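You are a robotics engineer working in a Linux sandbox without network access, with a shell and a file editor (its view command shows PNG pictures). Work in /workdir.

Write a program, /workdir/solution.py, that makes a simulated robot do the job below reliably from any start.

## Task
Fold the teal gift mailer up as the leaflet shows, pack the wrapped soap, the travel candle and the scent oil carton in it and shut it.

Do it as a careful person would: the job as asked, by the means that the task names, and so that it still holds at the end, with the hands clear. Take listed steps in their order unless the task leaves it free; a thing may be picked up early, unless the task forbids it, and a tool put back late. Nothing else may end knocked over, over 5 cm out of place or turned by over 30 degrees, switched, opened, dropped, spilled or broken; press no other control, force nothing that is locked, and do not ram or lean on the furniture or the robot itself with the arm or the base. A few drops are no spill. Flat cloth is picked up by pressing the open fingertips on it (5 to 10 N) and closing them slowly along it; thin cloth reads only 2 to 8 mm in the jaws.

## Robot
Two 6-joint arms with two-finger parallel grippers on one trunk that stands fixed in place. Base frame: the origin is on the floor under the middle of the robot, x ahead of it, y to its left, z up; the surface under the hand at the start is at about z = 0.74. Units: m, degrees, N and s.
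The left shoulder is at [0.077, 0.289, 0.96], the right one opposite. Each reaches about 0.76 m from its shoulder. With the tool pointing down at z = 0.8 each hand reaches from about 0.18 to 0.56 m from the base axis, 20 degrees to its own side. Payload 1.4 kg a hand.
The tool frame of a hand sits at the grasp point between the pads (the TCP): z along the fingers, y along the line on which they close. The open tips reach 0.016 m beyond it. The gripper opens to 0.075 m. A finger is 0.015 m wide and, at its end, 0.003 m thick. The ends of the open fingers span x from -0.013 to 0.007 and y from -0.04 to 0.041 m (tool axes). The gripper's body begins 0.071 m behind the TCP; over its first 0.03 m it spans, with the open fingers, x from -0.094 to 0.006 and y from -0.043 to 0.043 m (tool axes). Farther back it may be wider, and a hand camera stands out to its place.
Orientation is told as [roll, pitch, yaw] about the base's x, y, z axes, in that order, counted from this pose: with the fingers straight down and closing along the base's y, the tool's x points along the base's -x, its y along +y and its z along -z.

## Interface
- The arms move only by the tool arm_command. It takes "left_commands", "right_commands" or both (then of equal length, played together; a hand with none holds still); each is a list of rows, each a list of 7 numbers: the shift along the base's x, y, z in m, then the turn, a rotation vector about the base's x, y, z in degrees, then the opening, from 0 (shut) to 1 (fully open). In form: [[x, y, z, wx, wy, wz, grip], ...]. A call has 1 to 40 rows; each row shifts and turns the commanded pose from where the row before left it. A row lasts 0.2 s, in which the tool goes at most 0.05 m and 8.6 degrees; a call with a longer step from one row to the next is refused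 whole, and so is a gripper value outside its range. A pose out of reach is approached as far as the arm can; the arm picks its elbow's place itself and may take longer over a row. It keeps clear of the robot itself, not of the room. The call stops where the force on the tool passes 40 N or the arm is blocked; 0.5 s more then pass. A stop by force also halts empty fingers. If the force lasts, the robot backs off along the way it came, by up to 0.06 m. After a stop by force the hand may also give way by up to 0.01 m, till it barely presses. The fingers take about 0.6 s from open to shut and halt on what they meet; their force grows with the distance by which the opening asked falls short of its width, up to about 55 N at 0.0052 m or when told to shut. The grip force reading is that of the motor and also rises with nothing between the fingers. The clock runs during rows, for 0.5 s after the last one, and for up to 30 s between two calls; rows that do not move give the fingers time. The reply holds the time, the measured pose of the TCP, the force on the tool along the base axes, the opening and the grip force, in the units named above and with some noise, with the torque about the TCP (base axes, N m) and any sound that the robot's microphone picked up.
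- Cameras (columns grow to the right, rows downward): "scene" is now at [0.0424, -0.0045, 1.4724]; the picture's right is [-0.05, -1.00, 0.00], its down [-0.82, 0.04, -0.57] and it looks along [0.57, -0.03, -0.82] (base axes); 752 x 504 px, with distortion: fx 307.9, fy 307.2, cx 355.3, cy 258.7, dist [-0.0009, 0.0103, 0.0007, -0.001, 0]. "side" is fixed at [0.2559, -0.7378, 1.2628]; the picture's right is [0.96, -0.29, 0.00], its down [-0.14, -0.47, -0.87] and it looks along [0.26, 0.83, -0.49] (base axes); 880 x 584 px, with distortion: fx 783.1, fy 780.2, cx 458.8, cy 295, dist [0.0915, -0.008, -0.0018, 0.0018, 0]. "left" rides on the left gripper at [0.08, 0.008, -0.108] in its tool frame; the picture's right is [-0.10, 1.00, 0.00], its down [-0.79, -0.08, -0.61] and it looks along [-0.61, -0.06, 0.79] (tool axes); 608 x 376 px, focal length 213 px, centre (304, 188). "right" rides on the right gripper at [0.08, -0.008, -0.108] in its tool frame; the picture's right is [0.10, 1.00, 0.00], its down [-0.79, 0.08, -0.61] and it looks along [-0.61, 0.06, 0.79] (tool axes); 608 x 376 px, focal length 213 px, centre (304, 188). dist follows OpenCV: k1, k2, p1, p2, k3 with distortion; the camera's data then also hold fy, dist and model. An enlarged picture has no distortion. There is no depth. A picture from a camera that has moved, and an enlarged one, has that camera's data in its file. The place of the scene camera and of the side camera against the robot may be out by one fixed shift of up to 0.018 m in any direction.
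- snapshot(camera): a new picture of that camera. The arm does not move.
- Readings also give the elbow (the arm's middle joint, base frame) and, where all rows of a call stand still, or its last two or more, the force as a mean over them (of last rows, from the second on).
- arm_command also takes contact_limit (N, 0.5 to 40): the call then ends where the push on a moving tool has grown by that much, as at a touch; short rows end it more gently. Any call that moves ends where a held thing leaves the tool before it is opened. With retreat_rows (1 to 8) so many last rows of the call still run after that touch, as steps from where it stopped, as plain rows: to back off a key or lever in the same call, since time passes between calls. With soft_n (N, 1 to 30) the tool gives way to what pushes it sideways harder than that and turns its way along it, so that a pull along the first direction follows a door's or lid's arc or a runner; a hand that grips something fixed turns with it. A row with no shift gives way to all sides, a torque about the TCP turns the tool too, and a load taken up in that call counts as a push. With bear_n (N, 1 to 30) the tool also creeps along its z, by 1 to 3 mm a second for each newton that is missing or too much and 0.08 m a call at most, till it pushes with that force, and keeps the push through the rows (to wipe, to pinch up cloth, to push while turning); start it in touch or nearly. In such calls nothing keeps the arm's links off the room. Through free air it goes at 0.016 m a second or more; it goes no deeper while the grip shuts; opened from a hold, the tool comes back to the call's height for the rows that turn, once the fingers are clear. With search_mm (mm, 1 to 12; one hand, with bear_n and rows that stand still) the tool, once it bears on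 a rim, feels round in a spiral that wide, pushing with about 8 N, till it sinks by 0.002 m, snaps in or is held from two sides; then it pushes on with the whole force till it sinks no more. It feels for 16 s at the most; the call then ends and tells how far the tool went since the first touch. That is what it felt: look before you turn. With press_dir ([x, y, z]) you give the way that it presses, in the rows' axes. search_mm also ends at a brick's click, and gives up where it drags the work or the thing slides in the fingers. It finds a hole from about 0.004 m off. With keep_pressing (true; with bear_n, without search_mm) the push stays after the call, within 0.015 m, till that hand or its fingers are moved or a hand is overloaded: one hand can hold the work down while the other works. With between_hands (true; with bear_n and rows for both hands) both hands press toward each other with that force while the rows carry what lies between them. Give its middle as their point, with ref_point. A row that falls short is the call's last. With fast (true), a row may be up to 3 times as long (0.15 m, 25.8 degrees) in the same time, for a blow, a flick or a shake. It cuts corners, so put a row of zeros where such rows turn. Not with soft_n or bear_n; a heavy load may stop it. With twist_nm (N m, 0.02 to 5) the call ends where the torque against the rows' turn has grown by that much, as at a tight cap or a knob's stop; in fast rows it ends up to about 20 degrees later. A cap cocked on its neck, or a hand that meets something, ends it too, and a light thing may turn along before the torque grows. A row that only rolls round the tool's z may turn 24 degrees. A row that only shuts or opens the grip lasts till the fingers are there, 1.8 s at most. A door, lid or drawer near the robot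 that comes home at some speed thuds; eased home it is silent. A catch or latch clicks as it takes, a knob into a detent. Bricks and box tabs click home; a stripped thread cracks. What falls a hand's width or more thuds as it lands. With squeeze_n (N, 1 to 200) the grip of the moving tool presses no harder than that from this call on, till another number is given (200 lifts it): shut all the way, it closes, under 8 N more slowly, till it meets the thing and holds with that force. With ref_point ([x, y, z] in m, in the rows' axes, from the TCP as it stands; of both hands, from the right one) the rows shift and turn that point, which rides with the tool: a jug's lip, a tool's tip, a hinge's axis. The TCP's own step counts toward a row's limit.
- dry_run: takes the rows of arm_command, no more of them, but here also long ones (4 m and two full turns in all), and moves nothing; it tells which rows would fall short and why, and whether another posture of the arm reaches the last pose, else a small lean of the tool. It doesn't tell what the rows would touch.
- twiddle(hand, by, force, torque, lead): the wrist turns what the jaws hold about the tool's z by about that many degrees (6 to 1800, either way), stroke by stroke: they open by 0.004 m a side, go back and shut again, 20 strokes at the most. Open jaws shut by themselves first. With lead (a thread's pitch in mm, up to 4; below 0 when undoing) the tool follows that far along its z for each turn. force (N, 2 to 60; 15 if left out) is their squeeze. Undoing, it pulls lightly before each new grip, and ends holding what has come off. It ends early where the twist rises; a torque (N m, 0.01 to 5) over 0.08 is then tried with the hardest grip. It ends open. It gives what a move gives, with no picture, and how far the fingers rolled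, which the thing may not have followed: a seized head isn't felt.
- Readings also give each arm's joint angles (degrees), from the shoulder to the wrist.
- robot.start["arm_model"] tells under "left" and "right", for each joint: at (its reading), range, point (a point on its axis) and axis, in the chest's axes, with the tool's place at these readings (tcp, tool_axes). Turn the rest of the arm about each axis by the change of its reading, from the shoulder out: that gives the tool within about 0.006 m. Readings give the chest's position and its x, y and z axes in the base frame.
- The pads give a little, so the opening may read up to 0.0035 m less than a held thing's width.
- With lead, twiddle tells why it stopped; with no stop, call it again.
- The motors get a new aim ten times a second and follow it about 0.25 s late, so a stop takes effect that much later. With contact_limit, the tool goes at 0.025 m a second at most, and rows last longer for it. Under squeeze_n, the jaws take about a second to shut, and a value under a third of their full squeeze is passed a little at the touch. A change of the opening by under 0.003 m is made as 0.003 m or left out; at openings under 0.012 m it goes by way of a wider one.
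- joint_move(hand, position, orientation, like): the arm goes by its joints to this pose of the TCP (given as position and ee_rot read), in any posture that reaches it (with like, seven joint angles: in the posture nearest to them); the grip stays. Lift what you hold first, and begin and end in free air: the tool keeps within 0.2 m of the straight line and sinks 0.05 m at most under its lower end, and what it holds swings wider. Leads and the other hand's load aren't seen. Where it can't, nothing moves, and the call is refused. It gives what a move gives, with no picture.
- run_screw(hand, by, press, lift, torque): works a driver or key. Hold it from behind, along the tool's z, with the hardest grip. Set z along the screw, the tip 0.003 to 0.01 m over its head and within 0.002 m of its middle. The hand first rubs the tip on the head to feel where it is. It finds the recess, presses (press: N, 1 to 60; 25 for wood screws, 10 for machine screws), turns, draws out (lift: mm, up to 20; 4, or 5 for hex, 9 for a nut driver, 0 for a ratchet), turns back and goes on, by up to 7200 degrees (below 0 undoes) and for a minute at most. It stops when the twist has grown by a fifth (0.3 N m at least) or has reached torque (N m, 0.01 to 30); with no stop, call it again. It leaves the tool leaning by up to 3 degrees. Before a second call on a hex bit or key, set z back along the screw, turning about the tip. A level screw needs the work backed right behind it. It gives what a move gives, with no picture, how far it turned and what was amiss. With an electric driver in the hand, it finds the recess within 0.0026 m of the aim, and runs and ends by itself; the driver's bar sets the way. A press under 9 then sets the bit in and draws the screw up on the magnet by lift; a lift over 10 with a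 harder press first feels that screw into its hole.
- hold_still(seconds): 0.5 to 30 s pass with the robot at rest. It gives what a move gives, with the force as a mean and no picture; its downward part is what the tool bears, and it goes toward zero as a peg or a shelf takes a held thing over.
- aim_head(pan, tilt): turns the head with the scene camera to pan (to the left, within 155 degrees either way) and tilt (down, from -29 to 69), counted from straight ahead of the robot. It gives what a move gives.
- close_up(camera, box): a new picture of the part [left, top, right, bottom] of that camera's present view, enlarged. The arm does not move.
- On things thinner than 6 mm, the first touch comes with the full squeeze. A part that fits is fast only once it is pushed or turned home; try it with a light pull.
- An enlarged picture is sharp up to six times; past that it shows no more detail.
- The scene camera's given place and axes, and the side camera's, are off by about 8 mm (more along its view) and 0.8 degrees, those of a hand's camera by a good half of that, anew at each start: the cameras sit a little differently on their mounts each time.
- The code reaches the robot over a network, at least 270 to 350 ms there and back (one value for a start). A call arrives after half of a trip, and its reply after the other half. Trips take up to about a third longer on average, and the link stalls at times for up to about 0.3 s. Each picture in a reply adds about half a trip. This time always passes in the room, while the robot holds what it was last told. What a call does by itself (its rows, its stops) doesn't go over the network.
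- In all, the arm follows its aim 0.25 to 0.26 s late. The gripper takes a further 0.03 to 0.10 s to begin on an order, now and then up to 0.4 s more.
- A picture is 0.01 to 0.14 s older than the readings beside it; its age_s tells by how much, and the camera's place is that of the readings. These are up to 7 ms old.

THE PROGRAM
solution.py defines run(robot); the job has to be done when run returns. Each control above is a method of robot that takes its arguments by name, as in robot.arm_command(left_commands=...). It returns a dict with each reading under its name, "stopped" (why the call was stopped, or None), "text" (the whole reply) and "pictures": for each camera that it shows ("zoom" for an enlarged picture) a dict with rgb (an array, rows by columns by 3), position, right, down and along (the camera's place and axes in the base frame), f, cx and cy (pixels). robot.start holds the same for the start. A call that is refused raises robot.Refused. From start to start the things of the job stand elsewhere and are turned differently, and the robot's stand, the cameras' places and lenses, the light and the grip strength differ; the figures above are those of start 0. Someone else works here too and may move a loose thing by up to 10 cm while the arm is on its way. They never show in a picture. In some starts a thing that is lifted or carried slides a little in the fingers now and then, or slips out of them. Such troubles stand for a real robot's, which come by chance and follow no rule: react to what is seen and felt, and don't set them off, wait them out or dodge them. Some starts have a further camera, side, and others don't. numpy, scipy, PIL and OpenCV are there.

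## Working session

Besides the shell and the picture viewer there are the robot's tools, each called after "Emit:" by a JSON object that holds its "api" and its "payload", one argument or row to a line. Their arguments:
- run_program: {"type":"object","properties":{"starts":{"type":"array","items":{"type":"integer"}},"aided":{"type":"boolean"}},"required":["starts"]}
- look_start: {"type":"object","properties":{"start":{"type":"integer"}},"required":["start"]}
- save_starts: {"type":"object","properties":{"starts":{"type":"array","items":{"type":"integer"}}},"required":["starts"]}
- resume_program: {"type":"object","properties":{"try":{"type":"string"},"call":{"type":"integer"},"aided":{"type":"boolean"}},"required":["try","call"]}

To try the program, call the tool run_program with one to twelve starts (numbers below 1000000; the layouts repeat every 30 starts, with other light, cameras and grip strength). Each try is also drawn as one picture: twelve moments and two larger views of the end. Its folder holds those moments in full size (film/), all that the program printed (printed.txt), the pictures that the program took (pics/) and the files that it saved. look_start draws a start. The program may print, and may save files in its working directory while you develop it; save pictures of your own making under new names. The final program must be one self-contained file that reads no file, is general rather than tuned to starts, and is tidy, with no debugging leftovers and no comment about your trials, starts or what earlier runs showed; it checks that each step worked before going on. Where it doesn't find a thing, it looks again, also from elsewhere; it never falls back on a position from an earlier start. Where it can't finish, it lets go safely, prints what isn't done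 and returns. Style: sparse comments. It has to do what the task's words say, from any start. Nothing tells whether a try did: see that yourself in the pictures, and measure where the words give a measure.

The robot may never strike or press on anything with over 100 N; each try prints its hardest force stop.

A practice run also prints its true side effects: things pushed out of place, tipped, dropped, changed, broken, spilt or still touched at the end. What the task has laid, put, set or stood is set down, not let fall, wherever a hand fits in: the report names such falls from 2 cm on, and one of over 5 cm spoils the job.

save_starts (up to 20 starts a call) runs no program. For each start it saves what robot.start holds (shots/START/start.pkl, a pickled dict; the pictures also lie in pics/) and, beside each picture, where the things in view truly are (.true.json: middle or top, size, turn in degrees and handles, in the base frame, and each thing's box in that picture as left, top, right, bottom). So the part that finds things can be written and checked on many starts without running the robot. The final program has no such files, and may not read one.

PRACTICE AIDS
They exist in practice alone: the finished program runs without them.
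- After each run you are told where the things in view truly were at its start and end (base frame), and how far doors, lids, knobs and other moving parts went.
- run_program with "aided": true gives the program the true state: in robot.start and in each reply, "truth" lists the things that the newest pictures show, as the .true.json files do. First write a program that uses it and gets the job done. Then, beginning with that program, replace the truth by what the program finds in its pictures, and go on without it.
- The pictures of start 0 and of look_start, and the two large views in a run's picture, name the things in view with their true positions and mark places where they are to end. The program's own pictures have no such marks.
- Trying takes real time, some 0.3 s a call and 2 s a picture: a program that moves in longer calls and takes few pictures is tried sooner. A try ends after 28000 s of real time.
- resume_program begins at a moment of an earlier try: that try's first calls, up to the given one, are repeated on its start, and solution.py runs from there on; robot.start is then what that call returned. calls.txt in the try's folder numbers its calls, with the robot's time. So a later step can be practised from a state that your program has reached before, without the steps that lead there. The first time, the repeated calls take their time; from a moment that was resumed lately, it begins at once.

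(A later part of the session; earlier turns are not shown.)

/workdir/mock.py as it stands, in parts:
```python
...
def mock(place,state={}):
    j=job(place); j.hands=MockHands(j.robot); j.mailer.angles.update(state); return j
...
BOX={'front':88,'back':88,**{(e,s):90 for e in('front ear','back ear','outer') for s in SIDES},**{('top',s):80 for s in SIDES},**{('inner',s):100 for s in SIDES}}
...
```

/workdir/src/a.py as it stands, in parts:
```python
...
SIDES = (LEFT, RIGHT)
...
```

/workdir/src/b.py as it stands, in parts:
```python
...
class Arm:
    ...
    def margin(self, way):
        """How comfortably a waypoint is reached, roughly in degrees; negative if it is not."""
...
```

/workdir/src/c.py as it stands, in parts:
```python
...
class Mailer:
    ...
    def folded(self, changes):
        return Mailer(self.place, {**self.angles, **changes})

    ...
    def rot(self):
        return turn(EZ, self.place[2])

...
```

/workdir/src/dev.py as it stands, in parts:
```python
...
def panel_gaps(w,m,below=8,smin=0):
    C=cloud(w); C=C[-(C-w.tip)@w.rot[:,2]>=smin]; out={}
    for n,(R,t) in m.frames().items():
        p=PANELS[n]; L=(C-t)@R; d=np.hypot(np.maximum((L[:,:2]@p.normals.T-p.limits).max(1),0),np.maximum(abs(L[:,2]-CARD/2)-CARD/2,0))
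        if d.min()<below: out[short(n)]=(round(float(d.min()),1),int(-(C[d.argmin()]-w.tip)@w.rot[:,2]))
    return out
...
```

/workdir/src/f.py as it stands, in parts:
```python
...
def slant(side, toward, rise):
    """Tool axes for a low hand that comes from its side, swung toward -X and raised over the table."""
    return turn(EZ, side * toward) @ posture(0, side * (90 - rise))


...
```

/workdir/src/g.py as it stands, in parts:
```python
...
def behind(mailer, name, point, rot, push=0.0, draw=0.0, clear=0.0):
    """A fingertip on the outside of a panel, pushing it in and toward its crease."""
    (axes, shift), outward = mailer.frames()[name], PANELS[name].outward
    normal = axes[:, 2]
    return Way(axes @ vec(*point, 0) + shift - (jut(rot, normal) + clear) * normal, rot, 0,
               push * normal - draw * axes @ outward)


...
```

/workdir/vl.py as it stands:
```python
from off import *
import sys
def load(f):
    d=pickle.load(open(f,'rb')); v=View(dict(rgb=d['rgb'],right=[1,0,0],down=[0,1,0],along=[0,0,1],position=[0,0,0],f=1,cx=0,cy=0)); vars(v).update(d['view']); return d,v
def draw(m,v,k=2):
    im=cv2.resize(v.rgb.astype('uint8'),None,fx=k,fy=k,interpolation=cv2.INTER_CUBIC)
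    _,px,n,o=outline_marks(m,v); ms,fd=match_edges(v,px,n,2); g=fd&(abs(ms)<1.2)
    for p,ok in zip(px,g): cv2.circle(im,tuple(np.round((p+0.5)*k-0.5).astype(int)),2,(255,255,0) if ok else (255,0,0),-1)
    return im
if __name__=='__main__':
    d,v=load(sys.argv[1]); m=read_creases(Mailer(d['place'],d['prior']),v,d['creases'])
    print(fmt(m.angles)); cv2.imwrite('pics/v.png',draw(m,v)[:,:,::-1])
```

```bash
cd /workdir && sed -n 28,135p runs/060_start3/printed.txt | cut -c1-170
```

```text
  look 332 [404.9  58.4   0.7] 0.62/206 lid=-7 tuck=55 | off [ 0.9 17.4  0.7] Lto 80!=88 Lin 100!=92 Rto 80!=85
== fold_wing-1 call 332 t=774
    gap 0 extra [ 0.5 -0.1  0.8] lag [ 4.7 -0.7  6.8] r:[  61. -117.   97.] F[-1.8  0.   0.7] | back=89 lid=-7 tuck=56 Lin=92 Rwi=12 |  
    gap 0 extra [ 0.9 -0.1  1.3] lag [ 3.7 -0.2  5.4] r:[  61. -118.   99.] F[-1.3  0.2  1.5] | Rwi=10 |  
    gap 0 extra [ 1.  -0.1  1.6] lag [0.7 0.3 2. ] r:[  65. -118.  102.] F[-0.9  0.6  1.5] | Rwi=8 |  
    gap 0 extra [-0.   0.   0.7] lag [-9.4  0.8 -8.2] r:[  61. -116.  114.] F[-1.6  1.3  1.1] | Rwi=13 |  
    gap 0 extra [-0.7  0.1 -0.1] lag [-6.1  0.5 -6.8] r:[  58. -116.  113.] F[-1.6  2.  -0.1] | Rwi=16 |  
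    gap 0 extra [-0.7  0.3 -0.1] lag [-0.1  1.7 -0.5] r:[  52. -117.  107.] F[-1.4  2.7 -0.9] | Lou=90 Rwi=23 |  
    gap 0 extra [-0.2 -0.2  0.1] lag [ 4.5 -4.2  2.6] r:[  38. -103.  106.] F[-1.6  0.9  1.2] | Rwi=55 |  
    gap 0 extra [ 0.1 -0.6  0.3] lag [ 3.1 -3.7  1.4] r:[  39. -103.  108.] F[-1.   0.7  1. ] | Rwi=53 |  
    gap 0 extra [-0.3 -0.4  0.2] lag [-3.9  2.1 -0.5] r:[ 40. -99. 111.] F[-0.6  1.2  0.9] | lid=-4 Lou=90 Rwi=59 |  
    gap 0 extra [-1.3  1.1  0.2] lag [-9.4 13.3  0.1] r:[ 43. -97. 112.] F[ 1.6  5.3 -1.4] | Rwi=61 |  
    gap 0 extra [-2.   2.   0.1] lag [-8.7  9.6 -1.4] r:[ 43. -93. 113.] F[-0.9  5.  -0.5] | lid=1 Rwi=59 |  
    gap 0 extra [-2.   2.  -0.4] lag [-9.4  7.2 -4.6] r:[ 43. -91. 116.] F[-2.1  5.3 -0.7] | Rwi=60 |  
    gap 0 extra [-2.   2.  -1.3] lag [-13.1  11.8  -7.7] r:[ 50. -82. 119.] F[-0.2  7.7 -3. ] | lid=3 Rwi=57 |  
    gap 0 extra [-2.  2. -2.] lag [-13.8  11.5  -7.7] r:[ 51. -81. 119.] F[-1.3  6.9 -3.2] |  |  
    gap 0 extra [-2.  2. -2.] lag [-13.9  11.   -5.5] r:[ 51. -81. 117.] F[-2.5  5.6 -2.8] | lid=4 |  
  peak r:[ 51. -81. 117.] F[-2.5  5.6 -2.8] l:[-16.  94.  63.] F[  1.2  -2.2 -22.1] |  | [403.  42.  -1.] 
  look 358 [402.2  58.2  -1.1] 0.54/175 lid=2 Rwi=97 | off [ 0.2 17.2 -0.1] Lto 80!=88 Lin 100!=92 Rto 80!=85 Rwi 97!=32
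== fold_wing1 call 358 t=822
    gap 0 extra [0.6 0.2 0.5] lag [5.2 1.9 4.9] l:[ 52. 116. 100.] F[-1.8  0.3  0.1] | back=91 lid=-0 Lou=90 Lwi=24 Rwi=32 |  
    gap 0 extra [1.  0.4 1.1] lag [4.2 1.5 5.1] l:[ 53. 116. 100.] F[-1.4  0.6  1. ] | Lwi=22 |  
    gap 0 extra [1.2 0.5 1.4] lag [1.6 0.8 2.4] l:[ 56. 117. 103.] F[-0.8  0.4  1.2] | Lwi=19 |  
    gap 0 extra [0.5 0.4 1. ] lag [-6.1 -0.7 -3.8] l:[ 50. 116. 109.] F[-2.  -0.3  0.8] | Lwi=28 Rou=90 |  
    gap 0 extra [0.2 0.3 0.8] lag [-3.4 -0.3 -1.6] l:[ 48. 116. 107.] F[-2.5 -0.4  0.6] | Lwi=32 |  
    gap 0 extra [-0.1  0.6  0.4] lag [-2.   2.3 -3.2] l:[ 36. 104. 110.] F[-2.1 -0.4  1.2] | Lwi=53 |  
    gap 0 extra [-0.8  0.   0.2] lag [-6.5 -5.2 -2.1] l:[ 34. 102. 109.] F[-0.6 -2.3 -0.1] | Lwi=59 |  
    gap 0 extra [-1.4 -0.3 -0.1] lag [-5.4 -2.8 -2.4] l:[ 33.  99. 110.] F[-2.3 -1.8  0.5] | Lwi=62 |  
    gap 0 extra [-1.9 -0.5 -0.3] lag [-4.9 -2.2 -1.8] l:[ 33.  99. 109.] F[-3.7 -1.5  0.8] | Lwi=64 |  
    gap 0 extra [-1.4 -0.3  0.4] lag [4.9 1.9 5.9] l:[ 20.  82. 102.] F[-3.8  0.1  2.6] | Lwi=105 Rou=90 |  
    gap 0 extra [-0.6  0.6  0.6] lag [7.3 8.1 2.4] l:[ 18.  75. 105.] F[-1.6  0.8  1.6] | lid=-2 Lwi=113 |  
    gap 0 extra [-0.3  1.2  0.4] lag [ 2.4  5.7 -2. ] l:[ 23.  78. 110.] F[-1.4  1.1  1.6] |  |  
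    gap 0 extra [-0.3  1.2  0.3] lag [ 0.3 -0.2 -0.7] l:[ 28.  70. 109.] F[-0.2 -0.4  0.1] | lid=-4 Lwi=125 |  
    gap 0 extra [-0.3  1.1  0.4] lag [ 0.  -1.3  0.1] l:[ 36.  60. 107.] F[ 1.  -0.5 -0.1] | lid=-5 Lwi=143 |  
    gap 0 extra [-0.4  0.8  0.3] lag [-1.2 -2.8 -0. ] l:[ 47.  54. 107.] F[ 0.7 -0.   0.1] | lid=-8 Lwi=158 |  
    gap 0 extra [-0.6  0.3  0.2] lag [-1.5 -4.1 -1. ] l:[ 57.  53. 106.] F[ 2.3 -1.  -1.3] | lid=-10 Lwi=172 |  
  peak l:[ 57.  53. 106.] F[ 2.3 -1.  -1.3] r:[-15. -95.  59.] F[  0.    0.8 -19. ] |  | [400.  42.  -1.] 
  look 385 [401.   58.8  -0.4] 0.58/190 lid=-4 Lwi=93 Rwi=33 | off [ 1.  16.8  0.6] Lto 80!=88 Lin 100!=92 Rto 80!=85
== fold_wing-2 call 385 t=871
    gap 0 extra [ 0.1 -0.   0.5] lag [ 0.8 -0.1  4.2] r:[  49. -115.  102.] F[-1.6 -1.1  1.3] | back=89 lid=-3 Lou=90 Lwi=93 Rwi=38 |  
    gap 0 extra [ 0.3 -0.2  1. ] lag [ 2.1 -1.5  5. ] r:[  38. -105.  103.] F[-2.2 -0.1  3. ] | Rwi=57 |  
    gap 0 extra [ 0.4 -0.4  1. ] lag [ 0.3 -2.2 -0.3] r:[  39. -105.  109.] F[-1.3  0.6  2.2] | Lto=89 |  
    gap 0 extra [-0.5 -0.1  0.7] lag [-7.3  3.3 -2.9] r:[  41. -100.  113.] F[-2.2  0.8  2.5] | Rwi=62 |  
    gap 0 extra [-1.2  0.   0. ] lag [-6.7  0.9 -6. ] r:[ 40. -97. 116.] F[-2.4  1.3  1.9] | lid=3 Rwi=60 |  
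    gap 0 extra [-1.8  0.2 -0.6] lag [-5.9  1.4 -5.6] r:[ 39. -98. 115.] F[-2.1  2.2  0.3] |  |  
    gap 0 extra [-2.   1.5 -0.2] lag [-6.4 11.6  3.2] r:[ 37. -95. 107.] F[-0.6  5.  -1.2] | lid=8 Rwi=63 |  
    gap 0 extra [-2.   2.  -0.2] lag [-8.   9.7  0.8] r:[ 39. -93. 110.] F[-2.3  4.9 -0. ] |  |  
    gap 0 extra [-2.   2.  -0.2] lag [-8.1  8.6 -0.4] r:[ 39. -92. 111.] F[-2.6  5.   0.2] |  |  
    gap 0 extra [-2.  2. -1.] lag [-14.7  12.1  -7.3] r:[ 49. -82. 118.] F[-1.3  7.  -1.9] | Rwi=57 |  
    gap 0 extra [-2.   2.  -1.9] lag [-15.5  11.2  -8.2] r:[ 50. -81. 119.] F[-1.7  6.5 -2.3] |  |  
    gap 0 extra [-2.  2. -2.] lag [-15.1  11.6  -7.1] r:[ 49. -82. 117.] F[-1.5  6.6 -3.2] |  |  
  peak r:[ 49. -82. 117.] F[-1.5  6.6 -3.2] l:[-15.  92.  63.] F[  0.5  -1.2 -20.5] |  | [401.  43.  -1.] 
  look 408 [396.1  58.2  -3.1] 0.53/159 lid=3 tuck=57 Rwi=97 | off [-0.9 17.2  0.9] Lto 80!=88 Lin 100!=91 Rto 80!=85 Rwi 97!=35
== tuck_in1 call 408 t=914
    gap 37 extra [0.5 0.2 0.2] lag [4.8 2.  1.7] r:[ 21.  -3. 164.] F[ 0.6  0.5 -3.1] | back=91 lid=3 tuck=90 Rwi=35 |  
    gap 39 extra [-1.9  0.1 -1.7] lag [-21.9  -0.9 -17.4] r:[ 36.  -0. 166.] F[ 0.1  1.8 -6.6] | back=89 lid=-4 tuck=82 |  
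    gap 39 extra [-3.1  0.  -3.5] lag [-11.2  -1.1 -16.3] r:[ 25.  -0. 165.] F[-0.7  2.3 -9.6] | lid=2 tuck=93 |  
    gap 39 extra [-3.5 -0.1 -3.5] lag [ -5.4  -0.8 -15.6] r:[ 19.  -0. 164.] F[ -1.3   2.3 -11.8] | lid=5 tuck=99 |  
   HALTED the lid does not go down
  look 421 [398.   58.   -3.5] 0.56/169  | off [ 1.  17.   0.5] Lto 80!=88 Lin 100!=91 Rto 80!=85 Rwi 97!=35
== fold_wing-3 call 421 t=944
    gap 0 extra [-0.  -0.1 -0.1] lag [-0.4 -1.2 -1.1] r:[ 29. -69. 109.] F[-0.5 -0.3  0.1] | back=90 lid=-1 tuck=57 Rwi=32 |  
    gap 0 extra [-0.2 -0.4 -0.5] lag [-1.4 -2.5 -3. ] r:[ 38. -56. 110.] F[-0.7 -1.   0. ] | Rwi=29 |  
    gap 0 extra [-0.6 -0.5 -1. ] lag [-4.  -0.8 -5. ] r:[ 50. -51. 111.] F[-0.8 -1.1  0.6] | lid=-3 Rwi=22 |  
    gap 0 extra [-0.9 -0.4 -1. ] lag [-2.5  1.1  0.2] r:[ 49. -53. 106.] F[-1.1 -1.2  0.1] | Rwi=20 |  
    gap 0 extra [-1.   0.1 -0.5] lag [-0.4  4.1  4.4] r:[ 56. -53. 101.] F[-0.1 -0.3 -0.3] | lid=-5 Rwi=15 |  
    gap 0 extra [-1.1  0.3 -0. ] lag [-0.9  2.1  4.2] r:[ 57. -51. 101.] F[-1.7 -1.7  1.2] |  |  
  peak r:[ 57. -51. 101.] F[-1.7 -1.7  1.2] l:[-13.  89.  65.] F[ -0.   -0.1 -19.3] |  | [398.  40.  -4.] 
  look 438 [397.7  57.1  -3.4] 0.57/176 lid=-2 Rwi=26 | off [-0.3 17.1  0.6] Lto 80!=88 Lin 100!=91 Rto 80!=85
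== fold_wing-4 call 438 t=979
    gap 0 extra [ 0.6 -0.4  0.6] lag [ 5.  -3.5  5.1] r:[  43. -112.  101.] F[-1.9 -1.5  1.7] | back=89 lid=-2 Rwi=44 |  
    gap 0 extra [ 0.9 -0.7  0.8] lag [ 3.1 -2.9  2.6] r:[  45. -113.  103.] F[-1.5 -1.4  2. ] | Rwi=42 |  
    gap 0 extra [ 0.5 -0.9  0.5] lag [-4.  -1.8 -3.5] r:[  43. -105.  111.] F[-1.2 -0.1  1.3] | Rwi=55 |  
    gap 0 extra [ 0.  -1.2  0.1] lag [-3.7 -2.9 -3.7] r:[  42. -104.  112.] F[-2.  -0.9  1.5] | Rwi=56 |  
    gap 0 extra [-0.2 -1.5 -0.2] lag [-1.9 -2.3 -2. ] r:[  41. -105.  110.] F[-2.  -0.7  0.6] | Rwi=55 |  
    gap 0 extra [-0.9 -0.9 -0.2] lag [-6.6  5.5 -0.7] r:[  39. -102.  110.] F[-0.8  1.1 -0. ] | Rwi=60 |  
    gap 0 extra [-1.6 -0.3 -0.3] lag [-6.   4.7 -0.8] r:[  38. -101.  110.] F[-2.1  1.4  0.2] | Rwi=62 |  
    gap 0 extra [-1.8  0.1  0.1] lag [-2.   4.   3.5] r:[  34. -101.  106.] F[-2.5  1.5  0.4] |  |  
    gap 0 extra [-1.6  0.7  1. ] lag [1.9 5.2 8.8] r:[ 28. -89. 101.] F[-2.   1.9  1. ] | Rwi=95 |  
    gap 0 extra [-1.  -0.5  0.7] lag [  5.3 -10.4  -2.9] r:[ 25. -73. 113.] F[-1.5 -0.8  1.7] | Rwi=116 |  
    gap 0 extra [-0.7 -1.3  0.5] lag [ 2.9 -7.1 -1.6] r:[ 27. -76. 112.] F[-1.7 -1.7  2. ] | Rwi=114 |  
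    gap 0 extra [-0.5 -1.1  0.9] lag [1.5 1.7 3. ] r:[ 31. -72. 107.] F[ 0.6  1.1 -0.1] | Rwi=123 |  
    gap 0 extra [-0.8 -0.9  0.7] lag [-2.6  1.9 -1.5] r:[ 43. -60. 110.] F[ 1.7  1.4 -0.4] | lid=-5 Rwi=145 |  
    gap 0 extra [-0.9 -0.5  0.8] lag [-0.8  3.3  1.3] r:[ 51. -55. 106.] F[ 2.7  1.8 -0.9] | lid=-7 Rwi=158 |  
    gap 0 extra [-0.9 -0.7  0.5] lag [ 0.  -1.9 -3.1] r:[ 60. -47. 108.] F[ 0.8 -0.8  0.4] | back=88 lid=-8 Rwi=172 |  
  peak r:[ 60. -47. 108.] F[ 0.8 -0.8  0.4] l:[-14.  89.  64.] F[  0.   -0.2 -19.3] |  | [399.  40.  -4.] 
  look 464 [399.7  56.6  -3.4] 0.58/173 Rwi=90 | off [ 0.7 16.6  0.6] Lto 80!=88 Lin 100!=91 Rto 80!=85 Rwi 90!=94
== fold_wing2 call 464 t=1026
    gap 0 extra [ 0.  -0.1  0.2] lag [ 0.3 -0.8  1.5] l:[ 29.  84. 108.] F[-0.2 -0.2 -0.4] | back=89 lid=-1 Lou=90 Lwi=103 Rwi=94 |  
    gap 0 extra [0.2 0.1 0.2] lag [1.7 2.1 0.1] l:[ 31.  68. 110.] F[-1.1  0.5  0.6] | Lwi=129 |  
    gap 0 extra [0.3 0.2 0.2] lag [0.8 0.2 0.1] l:[ 39.  58. 108.] F[ 1.4 -0.9 -0.3] | lid=-3 Lwi=147 |  
    gap 0 extra [ 0.2  0.1 -0. ] lag [-0.7 -0.5 -1.7] l:[ 51.  52. 109.] F[ 1.5 -0.5 -0.2] | lid=-5 Lwi=167 |  
    gap 0 extra [ 0.3 -0.2  0.2] lag [ 0.5 -2.6  2. ] l:[ 59.  51. 103.] F[ 2.5 -0.8 -0.8] | lid=-9 Lwi=172 |  
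  peak l:[ 59.  51. 103.] F[ 2.5 -0.8 -0.8] r:[-14. -90.  61.] F[ -0.5  -0.4 -18.1] |  | [399.  40.  -4.] 
  look 480 [398.5  56.5  -3.5] 0.57/167 Lwi=99 | off [-0.5 16.5  0.5] Lto 80!=88 Lin 100!=91 Rto 80!=85 Rwi 90!=94
== tuck_in2 call 480 t=1061
    gap 37 extra [0.3 0.  0.2] lag [2.6 0.1 1.6] r:[ 23.  -1. 165.] F[ 0.5  0.  -2.5] | lid=4 tuck=91 Lou=90 Lwi=99 |  
    gap 39 extra [-1.3 -0.2 -1.5] lag [-14.5  -2.2 -15.1] r:[ 28.   1. 164.] F[ 0.5  1.3 -6.5] | lid=0 tuck=99 |  
    gap 39 extra [-2.6 -0.5 -3.2] lag [-11.5  -2.7 -15.8] r:[ 25.   1. 164.] F[-0.9  1.  -8.4] | lid=2 tuck=97 |  
    gap 39 extra [-3.3 -0.8 -3.5] lag [ -6.7  -2.2 -16.1] r:[ 20.   1. 165.] F[ -1.3   1.2 -11. ] | lid=5 tuck=95 |  
   HALTED the lid does not go down
  look 493 [399.   56.2  -3.6] 0.57/166 lid=1 | off [-0.  17.2  0.4] Lto 80!=88 Lin 100!=91 Rto 80!=85 Rwi 90!=94
== fold_wing-5 call 493 t=1093
    gap 0 extra [0.2 0.2 0.2] lag [1.6 1.9 1.6] r:[ 25. -85. 107.] F[ 0.8  1.5 -1. ] | lid=1 tuck=57 Rwi=101 |  
    gap 0 extra [ 0.1  0.2 -0. ] lag [-0.4 -0.5 -2.1] r:[ 30. -69. 111.] F[ 0.3  1.  -0.1] | lid=-0 Rwi=127 |  
    gap 0 extra [ 0.1  0.1 -0.2] lag [-0.5 -0.8 -1.4] r:[ 38. -58. 109.] F[ 0.9  0.9 -0. ] | lid=-3 Rwi=145 |  
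    gap 0 extra [ 0.   0.3 -0. ] lag [-0.5  2.   1.6] r:[ 48. -54. 105.] F[ 1.7  1.1 -0.6] | lid=-4 Rwi=160 |  
    gap 0 extra [-0.1  0.3 -0.2] lag [-0.9  0.6 -1.2] r:[ 58. -49. 107.] F[ 1.5  0.3 -0.4] | lid=-7 Rwi=172 |  
```

```bash
cd /workdir && cut -c1-170 runs/058_start3/printed.txt | head -70
```

```text
  look 301 [406.6  58.8   1.3] 0.51/140 front=89 back=89 Lfrea=90 Lbaea=90 Lou=90 Lto=80 Lin=100 Lwi=7 Rfrea=90 Rbaea=90 Rou=90 Rto=80 Rin=100 | off [ 0.6 17.8  0.3] Rto 
== fold_tuck call 301 t=0
   tuck -28 30
  look 316 [408.1  57.6   1.7] 0.50/167 lid=-7 tuck=55 | off [ 1.1 17.6  0.7] Rto 80!=85
   REST () 7.4 0.0 -7.9 56.3
== fold_wing-1 call 316 t=763
    gap 0 extra [ 0.2 -0.2  0.5] lag [ 1.7 -1.6  5. ] r:[  64. -116.   99.] F[-1.7 -0.1  1.3] | front=89 back=89 lid=-8 tuck=56 Lfrea=90 Lbaea=90 Lou=90 Lto=83 Lin=97 Lwi
    gap 0 extra [ 0.4 -0.3  1.1] lag [ 1.5 -1.2  5. ] r:[  64. -117.   99.] F[-2.4 -0.8  2.4] | Rwi=13 | [408.  39.   1.] 
    gap 0 extra [-0.  -0.3  1.1] lag [-3.5  0.2  0.2] r:[  55. -116.  106.] F[-1.8  0.5  2.3] | Lto=85 Lin=95 Rwi=25 | [407.  39.   0.] 
    gap 0 extra [-0.3 -0.5  1.2] lag [-2.1 -2.4  0.2] r:[  41. -104.  108.] F[-2.8 -0.6  2.9] | Rwi=51 | [407.  39.   0.] 
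    gap 0 extra [-1.  -0.   1.2] lag [-6.5  4.6  0.3] r:[  38. -101.  109.] F[-2.2  1.2  2. ] | Rwi=59 | [407.  39.   0.] 
    gap 0 extra [-1.8  0.1  0.8] lag [-7.8  1.6 -3.8] r:[ 39. -98. 113.] F[-4.7  0.2  2.6] | lid=-1 Rwi=61 | [407.  39.   0.] 
    gap 0 extra [-2.   0.3  0.6] lag [-5.4  2.  -1.3] r:[ 37. -99. 110.] F[-4.9  0.8  2.6] | lid=1 | [407.  39.   0.] 
    gap 0 extra [-2.   0.6  0.6] lag [-3.6  2.4  0. ] r:[ 32. -86. 109.] F[-4.1  1.4  2.3] | lid=-7 Lin=94 Rwi=114 | [407.  39.   0.] 
    gap 0 extra [-0.8 -0.9  0.5] lag [ 10.5 -13.7  -0.9] r:[ 23. -56. 111.] F[-0.8 -1.   1.7] | lid=-9 Rwi=127 | [407.  39.   0.] 
    gap 0 extra [-0.5 -1.6  0.5] lag [ 3.  -6.3  0.1] r:[ 30. -64. 110.] F[-1.5 -2.   2.3] | Rwi=129 | [407.  39.   0.] 
    gap 0 extra [-0.5 -1.9  0.5] lag [-0.2 -2.7 -0.4] r:[ 33. -67. 110.] F[-1.1 -1.7  2. ] |  | [407.  39.   0.] 
    gap 0 extra [-0.9 -1.4  0.7] lag [-3.7  5.1  1.5] r:[ 46. -63. 108.] F[1.3 0.7 0.1] | lid=-11 Rwi=145 | [407.  39.   0.] 
    gap 0 extra [-1.2 -1.2  0.8] lag [-2.1  1.2  1.3] r:[ 45. -60. 108.] F[-0.6 -0.7  1.4] |  | [407.  39.   0.] 
    gap 0 extra [-1.2 -1.2  0.9] lag [-0.2 -0.1  0.6] r:[ 54. -52. 107.] F[-0.1 -1.1  1. ] | Rwi=165 | [407.  39.   0.] 
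    gap 0 extra [-1.2 -1.3  0.9] lag [ 0.2 -0.4  0.3] r:[ 63. -48. 104.] F[ 0.3 -1.6  0.6] | back=87 lid=-16 Rwi=172 | [407.  39.   0.] 
  peak r:[ 63. -48. 104.] F[ 0.3 -1.6  0.6] l:[-14.  86.  64.] F[ -0.4   1.  -18.4] |  | [407.  39.   0.] 
  look 355 [407.6  55.5  -0. ] 0.47/157 Lwi=10 Rwi=97 | off [ 0.6 16.5 -0. ] Lto 80!=86 Lin 100!=94 Lwi 10!=7 Rto 80!=85 Rin 100!=94
   REST (-1,) 7.4 98.6 -7.5 56.2
== fold_wing1 call 355 t=818
    gap 0 extra [0.4 0.2 0.6] lag [3.7 1.5 5.4] l:[ 62. 116.  99.] F[-1.2  0.3  0.6] | back=89 lid=-8 Lou=90 Lwi=19 Rou=90 Rwi=99 | [407.  39.   0.] 
    gap 0 extra [0.5 0.3 0.8] lag [1.1 1.1 2.1] l:[ 65. 117. 102.] F[-1.4  0.5  0.8] | Lwi=17 | [407.  39.   0.] 
    gap 0 extra [0.4 0.3 0.9] lag [-1.1 -0.3  0.9] l:[ 53. 116. 105.] F[-1.3 -0.8  0.9] | Lwi=32 | [407.  39.   0.] 
    gap 0 extra [0.3 0.5 1. ] lag [-1.   2.4  0.6] l:[ 40. 104. 108.] F[-2.6  0.4  2.3] | Lwi=55 | [407.  39.   0.] 
    gap 0 extra [-0.4 -0.   1. ] lag [-6.3 -5.1  0.1] l:[ 38. 102. 109.] F[-0.9 -2.   0.8] | Lwi=60 | [407.  39.   0.] 
    gap 0 extra [-1.  -0.4  0.9] lag [-5.6 -3.3 -0.9] l:[ 38. 100. 110.] F[-2.7 -1.7  1.4] | Lwi=63 | [407.  39.   0.] 
    gap 0 extra [-1.3 -0.3  0.8] lag [-2.5  0.9 -0.9] l:[ 35.  96. 110.] F[-4.1 -0.7  1.7] | Lwi=74 | [407.  38.   0.] 
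    gap 0 extra [-0.8  0.4  0.8] lag [ 4.2  6.  -0.4] l:[ 25.  77. 110.] F[-3.2  0.4  1.8] | lid=-6 Lwi=112 Rou=90 | [407.  38.   0.] 
    gap 0 extra [-0.2  1.4  0.6] lag [ 5.6  9.3 -1.6] l:[ 23.  74. 111.] F[-1.8  1.4  1.3] | Lwi=113 | [407.  38.   0.] 
    gap 0 extra [-0.1  1.8  0.4] lag [ 0.6  4.1 -2. ] l:[ 28.  79. 112.] F[-1.7  1.3  0.8] | Lwi=111 | [407.  38.   0.] 
    gap 0 extra [-0.4  1.2  0.6] lag [-2.7 -5.8  1.8] l:[ 36.  76. 108.] F[ 1.4 -1.8 -0.9] | lid=-8 Lwi=121 | [407.  38.   0.] 
    gap 0 extra [-0.5  1.1  0.6] lag [-0.4 -0.8  0.6] l:[ 34.  71. 110.] F[-0.2 -0.5  0.2] | Lwi=124 | [407.  38.   0.] 
    gap 0 extra [-0.6  1.   0.7] lag [-0.7 -1.1  0.4] l:[ 44.  59. 109.] F[ 0.7 -0.4 -0.2] | lid=-9 Lwi=144 | [407.  38.   0.] 
    gap 0 extra [-0.6  0.6  0.9] lag [-0.6 -3.7  2. ] l:[ 55.  55. 105.] F[ 2.5 -1.4 -1.3] | lid=-12 Lwi=161 | [407.  38.   0.] 
    gap 0 extra [-0.8  0.4  0.7] lag [-1.1 -2.  -1.7] l:[ 65.  51. 106.] F[ 2.3 -0.8 -1.1] | back=87 lid=-16 Lwi=172 | [407.  38.   0.] 
  peak l:[ 65.  51. 106.] F[ 2.3 -0.8 -1.1] r:[-12. -89.  61.] F[ -0.9  -0.9 -17. ] |  | [407.  38.   0.] 
  look 394 [406.5  56.5   0.4] 0.52/141 tuck=134 Lwi=98 Rwi=90 | off [-0.5 18.5  0.4] Lto 80!=86 Lin 100!=94 Rto 80!=86 Rin 100!=94
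   REST (1,) 97.3 98.6 -7.5 56.2
== bent call 394 t=874
    gap 37 extra [-0.3 -0.4 -0.2] lag [-2.8 -3.8 -1.4] r:[ 29.   3. 169.] F[-1.2 -0.8  0. ] | back=91 lid=12 tuck=69 Lwi=97 | [410.  35.  -1.] 
    gap 39 extra [ 0.5 -1.  -0.4] lag [ 7.1 -4.9 -2. ] r:[  6.   4. 152.] F[-0.7 -0.7 -1.3] | lid=26 tuck=74 | [410.  35.  -1.] 
    gap 39 extra [ 1.1 -1.3 -0.6] lag [ 5.3 -3.3 -1.8] r:[  8.   2. 152.] F[-0.1 -1.1 -1.7] |  | [410.  35.  -1.] 
    gap 39 extra [ 1.6 -1.7 -0.6] lag [ 4.8 -3.  -0.6] r:[  9.   2. 150.] F[ 0.2 -1.7 -1.4] | tuck=76 | [410.  35.  -1.] 
    gap 42 extra [ 1.9 -2.  -0.9] lag [ 3.3 -3.3 -2. ] r:[ -3.   2. 134.] F[ 0.9 -1.5 -2.4] | lid=35 tuck=89 | [410.  35.  -1.] 
    gap 46 extra [ 2.3 -1.8 -0.8] lag [3.5 2.4 0.7] r:[-11.  -4. 114.] F[ 0.8 -1.2 -3.1] | lid=41 tuck=99 | [410.  35.  -1.] 
    gap 52 extra [ 2.6 -1.4 -0.9] lag [ 2.3  3.3 -1.2] r:[-14.  -5.  97.] F[ 1.4 -0.3 -4.7] | lid=50 tuck=101 | [410.  35.  -1.] 
    gap 55 extra [ 2.6 -1.1 -1.2] lag [ 0.6  2.6 -2.5] r:[-14.  -4.  88.] F[ 1.5  0.1 -5.4] | lid=57 tuck=105 | [410.  35.  -1.] 
    gap 59 extra [ 2.5 -0.8 -1.4] lag [-1.7  2.7 -1.5] r:[-12.  -5.  80.] F[ 1.3 -0.1 -5.5] | lid=63 tuck=106 | [410.  35.  -1.] 
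    gap 65 extra [ 2.  -0.5 -1.8] lag [-4.3  2.8 -3.9] r:[-9. -5. 74.] F[ 1.1  0.7 -7. ] | lid=65 | [411.  35.  -1.] 
    gap 65 extra [ 1.6 -0.2 -2.1] lag [-3.7  2.4 -2.8] r:[-10.  -5.  73.] F[ 0.5  0.7 -6.8] | lid=67 | [411.  35.  -1.] 
  (74, 4, 6) r:[-16.  -4.  62.] F[-3.1 -0.4 -2.8] | lid=84 tuck=95 | [411.  35.  -1.] 
  (78, -5, 7) r:[-17.  -7.  64.] F[-2.6  0.2 -4.2] | lid=87 tuck=92 | [411.  35.  -1.] 
  (85, -6, 8) r:[-16.  -7.  62.] F[-1.9  0.5 -6.1] | lid=91 tuck=88 | [410.  35.  -1.] 
  (90, -6, 10) r:[-15.  -7.  63.] F[-1.   1.3 -9.7] |  | [410.  35.  -1.] 
== in call 429 t=919
  off r:[-14.  -6.  97.] F[-0.1 -1.   1.9] |  | [410.  35.  -1.] 
  look 436 [410.1  53.   -1. ] 0.54/135 lid=150 tuck=88 | off [-0.9 18.   0. ] Lto 80!=86 Lin 100!=94 Rto 80!=86 Rin 100!=94
== end call 437 t=934
```

```bash
cd /workdir
cat off.py | head -60; cat t10.py | head -40; sed -n 135,200p runs/060_start3/printed.txt | grep -v "^    gap" | cut -c1-170
```

```text
import glob
for f in sorted(glob.glob('/workdir/src/?.py'))+['/workdir/src/dev.py']: exec(open(f).read())
class R0: pass
def job(place=(403,180,7),start=0,cls=None):
    r=R0(); r.start=pickle.load(open(f'/workdir/shots/{start}/start.pkl','rb')); r.truth={}
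    j=(cls or Job)(r); j.mailer=Mailer(place); return j
def low(w): return round(cloud(w)[-(cloud(w)-w.tip)@w.rot[:,2]>20][:,2].min()-TABLE)
PL=((406,188,8),(430,240,5),(400,280,5),(400,90,5))
def depth(w,m,name,sign=1):
    R,t=m.frames()[name]; p=PANELS[name]; L=(cloud(w)-t)@R; ins=(L[:,:2]@p.normals.T-p.limits).max(1)<0
    z=L[ins,2] if sign>0 else CARD-L[ins,2]
    z=z[z<40]
    return round(float(z.max())) if len(z) else -99
def review(j,side,fn,angles,state,name,places=PL,below=6):
    """fn(m,angle)->(mailer, Way)"""
    for a in angles:
        mg=[]
        for p in places:
            j.mailer=Mailer(p).folded(state); mm,w=fn(j.mailer,a); mg.append(round(j.hands.arms[side].margin(w)))
        g=panel_gaps(w,mm,below,12); g.pop(short(name),None)
        print(f'   {a}: {mg} low {low(w)} in {depth(w,mm,name)}',g)
def search(j,sides,fn,angles,state,backs,asides,rolls,places=PL,top=4,ignore=()):
    """fn(m,side,angle,rot)->(mailer,name,Way)"""
    for a in angles:
        res=[]
        for b in backs:
            for s in asides:
                for r in rolls:
                    side=sides[0]; m=Mailer(places[0]).folded(state); mm,name,w=fn(m,side,a,m.rot@posture(b,side*s,side*r))
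                    g=panel_gaps(w,mm,20,14); [g.pop(short(n),None) for n in (name,*ignore)]
                    cl=min([v[0] for v in g.values()]+[20,low(w)]); d=depth(w,mm,name)
                    if cl<1 or d>14: continue
                    mg=99
                    for side in sides:
                        for p in places:
                            if mg<0: break
                            m=Mailer(p).folded(state); w=fn(m,side,a,m.rot@posture(b,side*s,side*r))[2]; mg=min(mg,j.hands.arms[side].margin(w))
                    res.append((round(min(mg/1.5,cl,16-d)),(b,s,r),round(mg),round(cl),d))
        res.sort(key=lambda t:-t[0]); print(a,res[:top])
from mock import *
for place in ((400,56,1),(420,120,2),(420,200,4)):
  j=mock(place,{**BOX,'lid':-9,'tuck':58}); m=j.mailer
  print(place)
  for a in (-8,20,40,60,90,120,150,172):
    w=j.at_wing(RIGHT,a,0); mm=m.folded({('wing',-1):a,'lid':-9-np.interp(a,(100,160),(0,7))})
    print(a,m.local(w.tip),panel_gaps(w,mm,14,10) if place[1]<60 else '',[round(j.hands.arms[s].margin(j.at_wing(s,a,0))) for s in SIDES])
  peak r:[ 58. -49. 107.] F[ 1.5  0.3 -0.4] l:[-14.  87.  64.] F[ -0.    0.3 -18.8] |  | [400.  39.  -4.] 
  look 509 [399.2  56.   -3.6] 0.57/174 lid=-3 Rwi=97 | off [-0.8 17.   0.4] Lto 80!=88 Lin 100!=91 Rto 80!=85
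== fold_wing3 call 509 t=1127
  peak l:[ 60.  52. 102.] F[ 0.6 -0.7 -0.5] r:[ -83. -154.   -0.] F[-0.3  0.2 -5.3] |  | [414.  28. -12.] 
  look 525 [414.5  44.9 -11.6] 0.66/220  | off [ 0.5 16.9  0.4] Lto 80!=88 Lin 100!=91 Rto 80!=85 Rin 100!=94
== tuck_in3 call 525 t=1161
   HALTED the lid does not go down
  look 538 [414.7  44.6 -11.7] 0.61/196 lid=2 | off [ 0.7 16.6  0.3] Lto 80!=88 Lin 100!=91 Rto 80!=85 Rin 100!=94
== fold_wing4 call 538 t=1193
   posture (28, -30) -0.5
  peak l:[ 58.  50. 104.] F[-0.7  0.   0.3] r:[ -78. -162.   -0.] F[-0.2  0.  -5.8] |  | [426.  14. -21.] 
  look 554 [427.   31.  -20.1] 0.61/210 lid=-1 | off [ 1.  17.   0.9] Lto 80!=88 Lin 100!=91 Rto 80!=85 Rin 100!=94
== tuck_in4 call 554 t=1227
   HALTED the lid does not go down
  look 567 [427.2  30.9 -20.2] 0.61/207 lid=4 tuck=52 | off [ 1.2 16.9  0.8] Lto 80!=88 Lin 100!=91 Rto 80!=85 Rin 100!=94
== fold_wing5 call 567 t=1258
   posture (28, -30) -3.1
  ! 570 arm_command None ["right hand out of reach, approached as far as the arm can: row 19 (row 19: the arm would meet the robot's body; short by 0.008 m and 1.0 degree
   HALTED row 19 (row 19: the arm would meet the robot's body; short by 0.008 m and 1.0 degrees)
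  ! 572 arm_command None ["right hand out of reach, approached as far as the arm can: row 4 (row 4: the arm would meet the robot's body; short by 0.02 m and 0.0 degrees)"
  ! 573 arm_command None ["right hand out of reach, approached as far as the arm can: row 4 (row 4: the arm would meet the robot's body; short by 0.02 m and 0.0 degrees)"
  ! 574 arm_command None ["right hand out of reach, approached as far as the arm can: row 4 (row 4: the arm would meet the robot's body; short by 0.02 m and 0.0 degrees)"
  ! 575 arm_command None ["right hand out of reach, approached as far as the arm can: row 4 (row 4: the arm would meet the robot's body; short by 0.02 m and 0.0 degrees)"
  ! 576 arm_command None ["right hand out of reach, approached as far as the arm can: row 4 (row 4: the arm would meet the robot's body; short by 0.02 m and 0.0 degrees)"
  ! 577 arm_command None ["right hand out of reach, approached as far as the arm can: row 4 (row 4: the arm would meet the robot's body; short by 0.02 m and 0.0 degrees)"
  ! 578 arm_command None ["right hand out of reach, approached as far as the arm can: row 4 (row 4: the arm would meet the robot's body; short by 0.019 m and 0.0 degrees)
  look 579 [427.   30.7 -20.3] 0.61/205  | off [ 1.  17.7  0.7] Rto 80!=85 Rin 100!=94
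== tuck_in5 call 579 t=1282
   HALTED the lid does not go down
  look 592 [427.1  30.5 -20.4] 0.62/209  | off [ 1.1 17.5  0.6] Lto 80!=88 Lin 100!=91 Rto 80!=85 Rin 100!=94
GIVEUP the lid does not shut
== end call 592 t=1313
END front=90 back=91 lid=2 tuck=52 Lfrea=90 Lbaea=90 Lou=90 Lto=88 Lin=91 Lwi=99 Rfrea=90 Rbaea=90 Rou=90 Rto=85 Rin=94 Rwi=98
```

```bash
cd /workdir && cat mock.py | head -30; cat > t11.py <<'E'
from mock import *
for place in ((400,56,1),(410,58,-4),(420,120,2),(420,200,4)):
  j=mock(place,{**BOX,'lid':-9,'tuck':58}); m=j.mailer
  print(place)
  for a,toward,rise in ((60,60,32),(70,70,32),(70,70,38),(80,80,32),(80,80,40),(90,90,35),(90,90,45)):
    mm=m.folded({('wing',-1):a,('wing',1):a})
    ws={s:behind(mm,('wing',s),(160,120*s),m.rot@slant(s,toward,rise),3) for s in SIDES}
    print(a,toward,rise,panel_gaps(ws[-1],mm,14,18) if place[1]<57 else '',[round(j.hands.arms[s].margin(ws[s])) for s in SIDES])
E
python3 t11.py; cat tv.py
```

```text
from off import *
class MockHands(Hands):
    g=8.8
    def __init__(s,robot): super().__init__(robot); s.log=[]; s.at={k:Way((250,k*440,920),DOWN) for k in SIDES}; s.tag=''
    def move(s,paths,step=35,rest=0,**o):
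        paths={k:p if isinstance(p,list) else [p] for k,p in paths.items()}
        for i in range(max(map(len,paths.values()))):
            for k,p in paths.items():
                s.at[k]=p[min(i,len(p)-1)]; s.gaps[k]=s.at[k].gap
            for k in paths: s.log.append((s.tag,k,s.at[k],s.at[-k]))
    def pose(s,k): return s.at[k].tip,s.at[k].rot
    def gap(s,k): return s.g
    def trim(s,k): pass
    def stiffness(s,k): return np.eye(3)*1e-3
    def tip(s,k): return s.at[k].tip+1e-3
    def force(s,k): return np.zeros(3)
import off
off.VERBOSE[0]=0; off.say=lambda *a:None; off.Station.confirm=lambda j:None
def mock(place,state={}):
    j=job(place); j.hands=MockHands(j.robot); j.mailer.angles.update(state); return j
def worst(j):
    out={}
    for i,(tag,k,w,_) in enumerate(j.hands.log):
        g=j.hands.arms[k].margin(w)
        if g<out.get(tag,(99,))[0]: out[tag]=(g,k,j.mailer.local(w.tip).round().astype(int).tolist())
    return out
def do(j,tag,f,*a):
    j.hands.tag=tag; f(*a); j.hands.tag='park'; j.hands.at={k:j.home(k) for k in SIDES}
def make_box(j):
    m=j.mailer
(400, 56, 1)
60 60 32 {'Rwi': (8.7, 21)} [20, 28]
70 70 32 {'Rwi': (8.9, 21)} [16, 20]
70 70 38 {'Rwi': (5.0, 18)} [21, 19]
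80 80 32 {'Rwi': (8.5, 18)} [15, 10]
80 80 40 {'Rwi': (4.7, 18)} [19, 8]
90 90 35 {'Rwi': (8.1, 18)} [8, -3]
90 90 45 {'Rwi': (3.5, 18)} [6, -6]
(410, 58, -4)
60 60 32  [28, 24]
70 70 32  [22, 15]
70 70 38  [27, 14]
80 80 32  [19, 5]
80 80 40  [25, 2]
90 90 35  [15, -8]
90 90 45  [13, -12]
(420, 120, 2)
60 60 32  [25, 25]
70 70 32  [19, 16]
70 70 38  [24, 15]
80 80 32  [15, 7]
80 80 40  [22, 4]
90 90 35  [17, -5]
90 90 45  [16, -9]
(420, 200, 4)
60 60 32  [30, 21]
70 70 32  [21, 13]
70 70 38  [26, 12]
80 80 32  [15, 4]
80 80 40  [22, 0]
90 90 35  [14, -9]
90 90 45  [23, -13]
from vl import *
import glob,sys
from multiprocessing import Pool
def one(f):
    d,v=load(f); t=time.time()
    cr=[n for n in d['creases'] if not(n in('front','back') and ('outer',1) not in d['creases'] and ('outer',-1) not in d['creases'])]
    pr=dict(d['prior'])
    if 'front' not in cr: pr.update(front=89,back=89)
    m=read_creases(Mailer(d['place'],pr),v,cr)
    sh,c=fit_edges(m,v,[2],place=(.1,.1,.1)); s=silhouette(m,v)
    stray=(v.teal>cv2.dilate(s,np.ones((7,7)))).sum()/s.sum(); cover=(v.teal&(s>0)).sum()/s.sum()
    out=f'{f[5:]} {sh:.2f}/{c} stray {stray:.3f} cover {cover:.2f} {time.time()-t:.1f}s'
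    if 'true' in d: out+=f' off {m.place-d["true_place"]} '+' '.join(f'{short(k)} {m.angles[k]:.0f}!={d["true"][k]:.0f}' for k in cr if (k in d['fresh'] or 'front' not in cr) and abs(m.angles[k]-d['true'][k])>3)
    return out
if __name__=='__main__':
    fs=sorted(sum([glob.glob(f'runs/{p}/look_*.pkl') for p in sys.argv[1:]],[]))
    with Pool(4) as p:
        for o in p.imap(one,fs): print(o)
```

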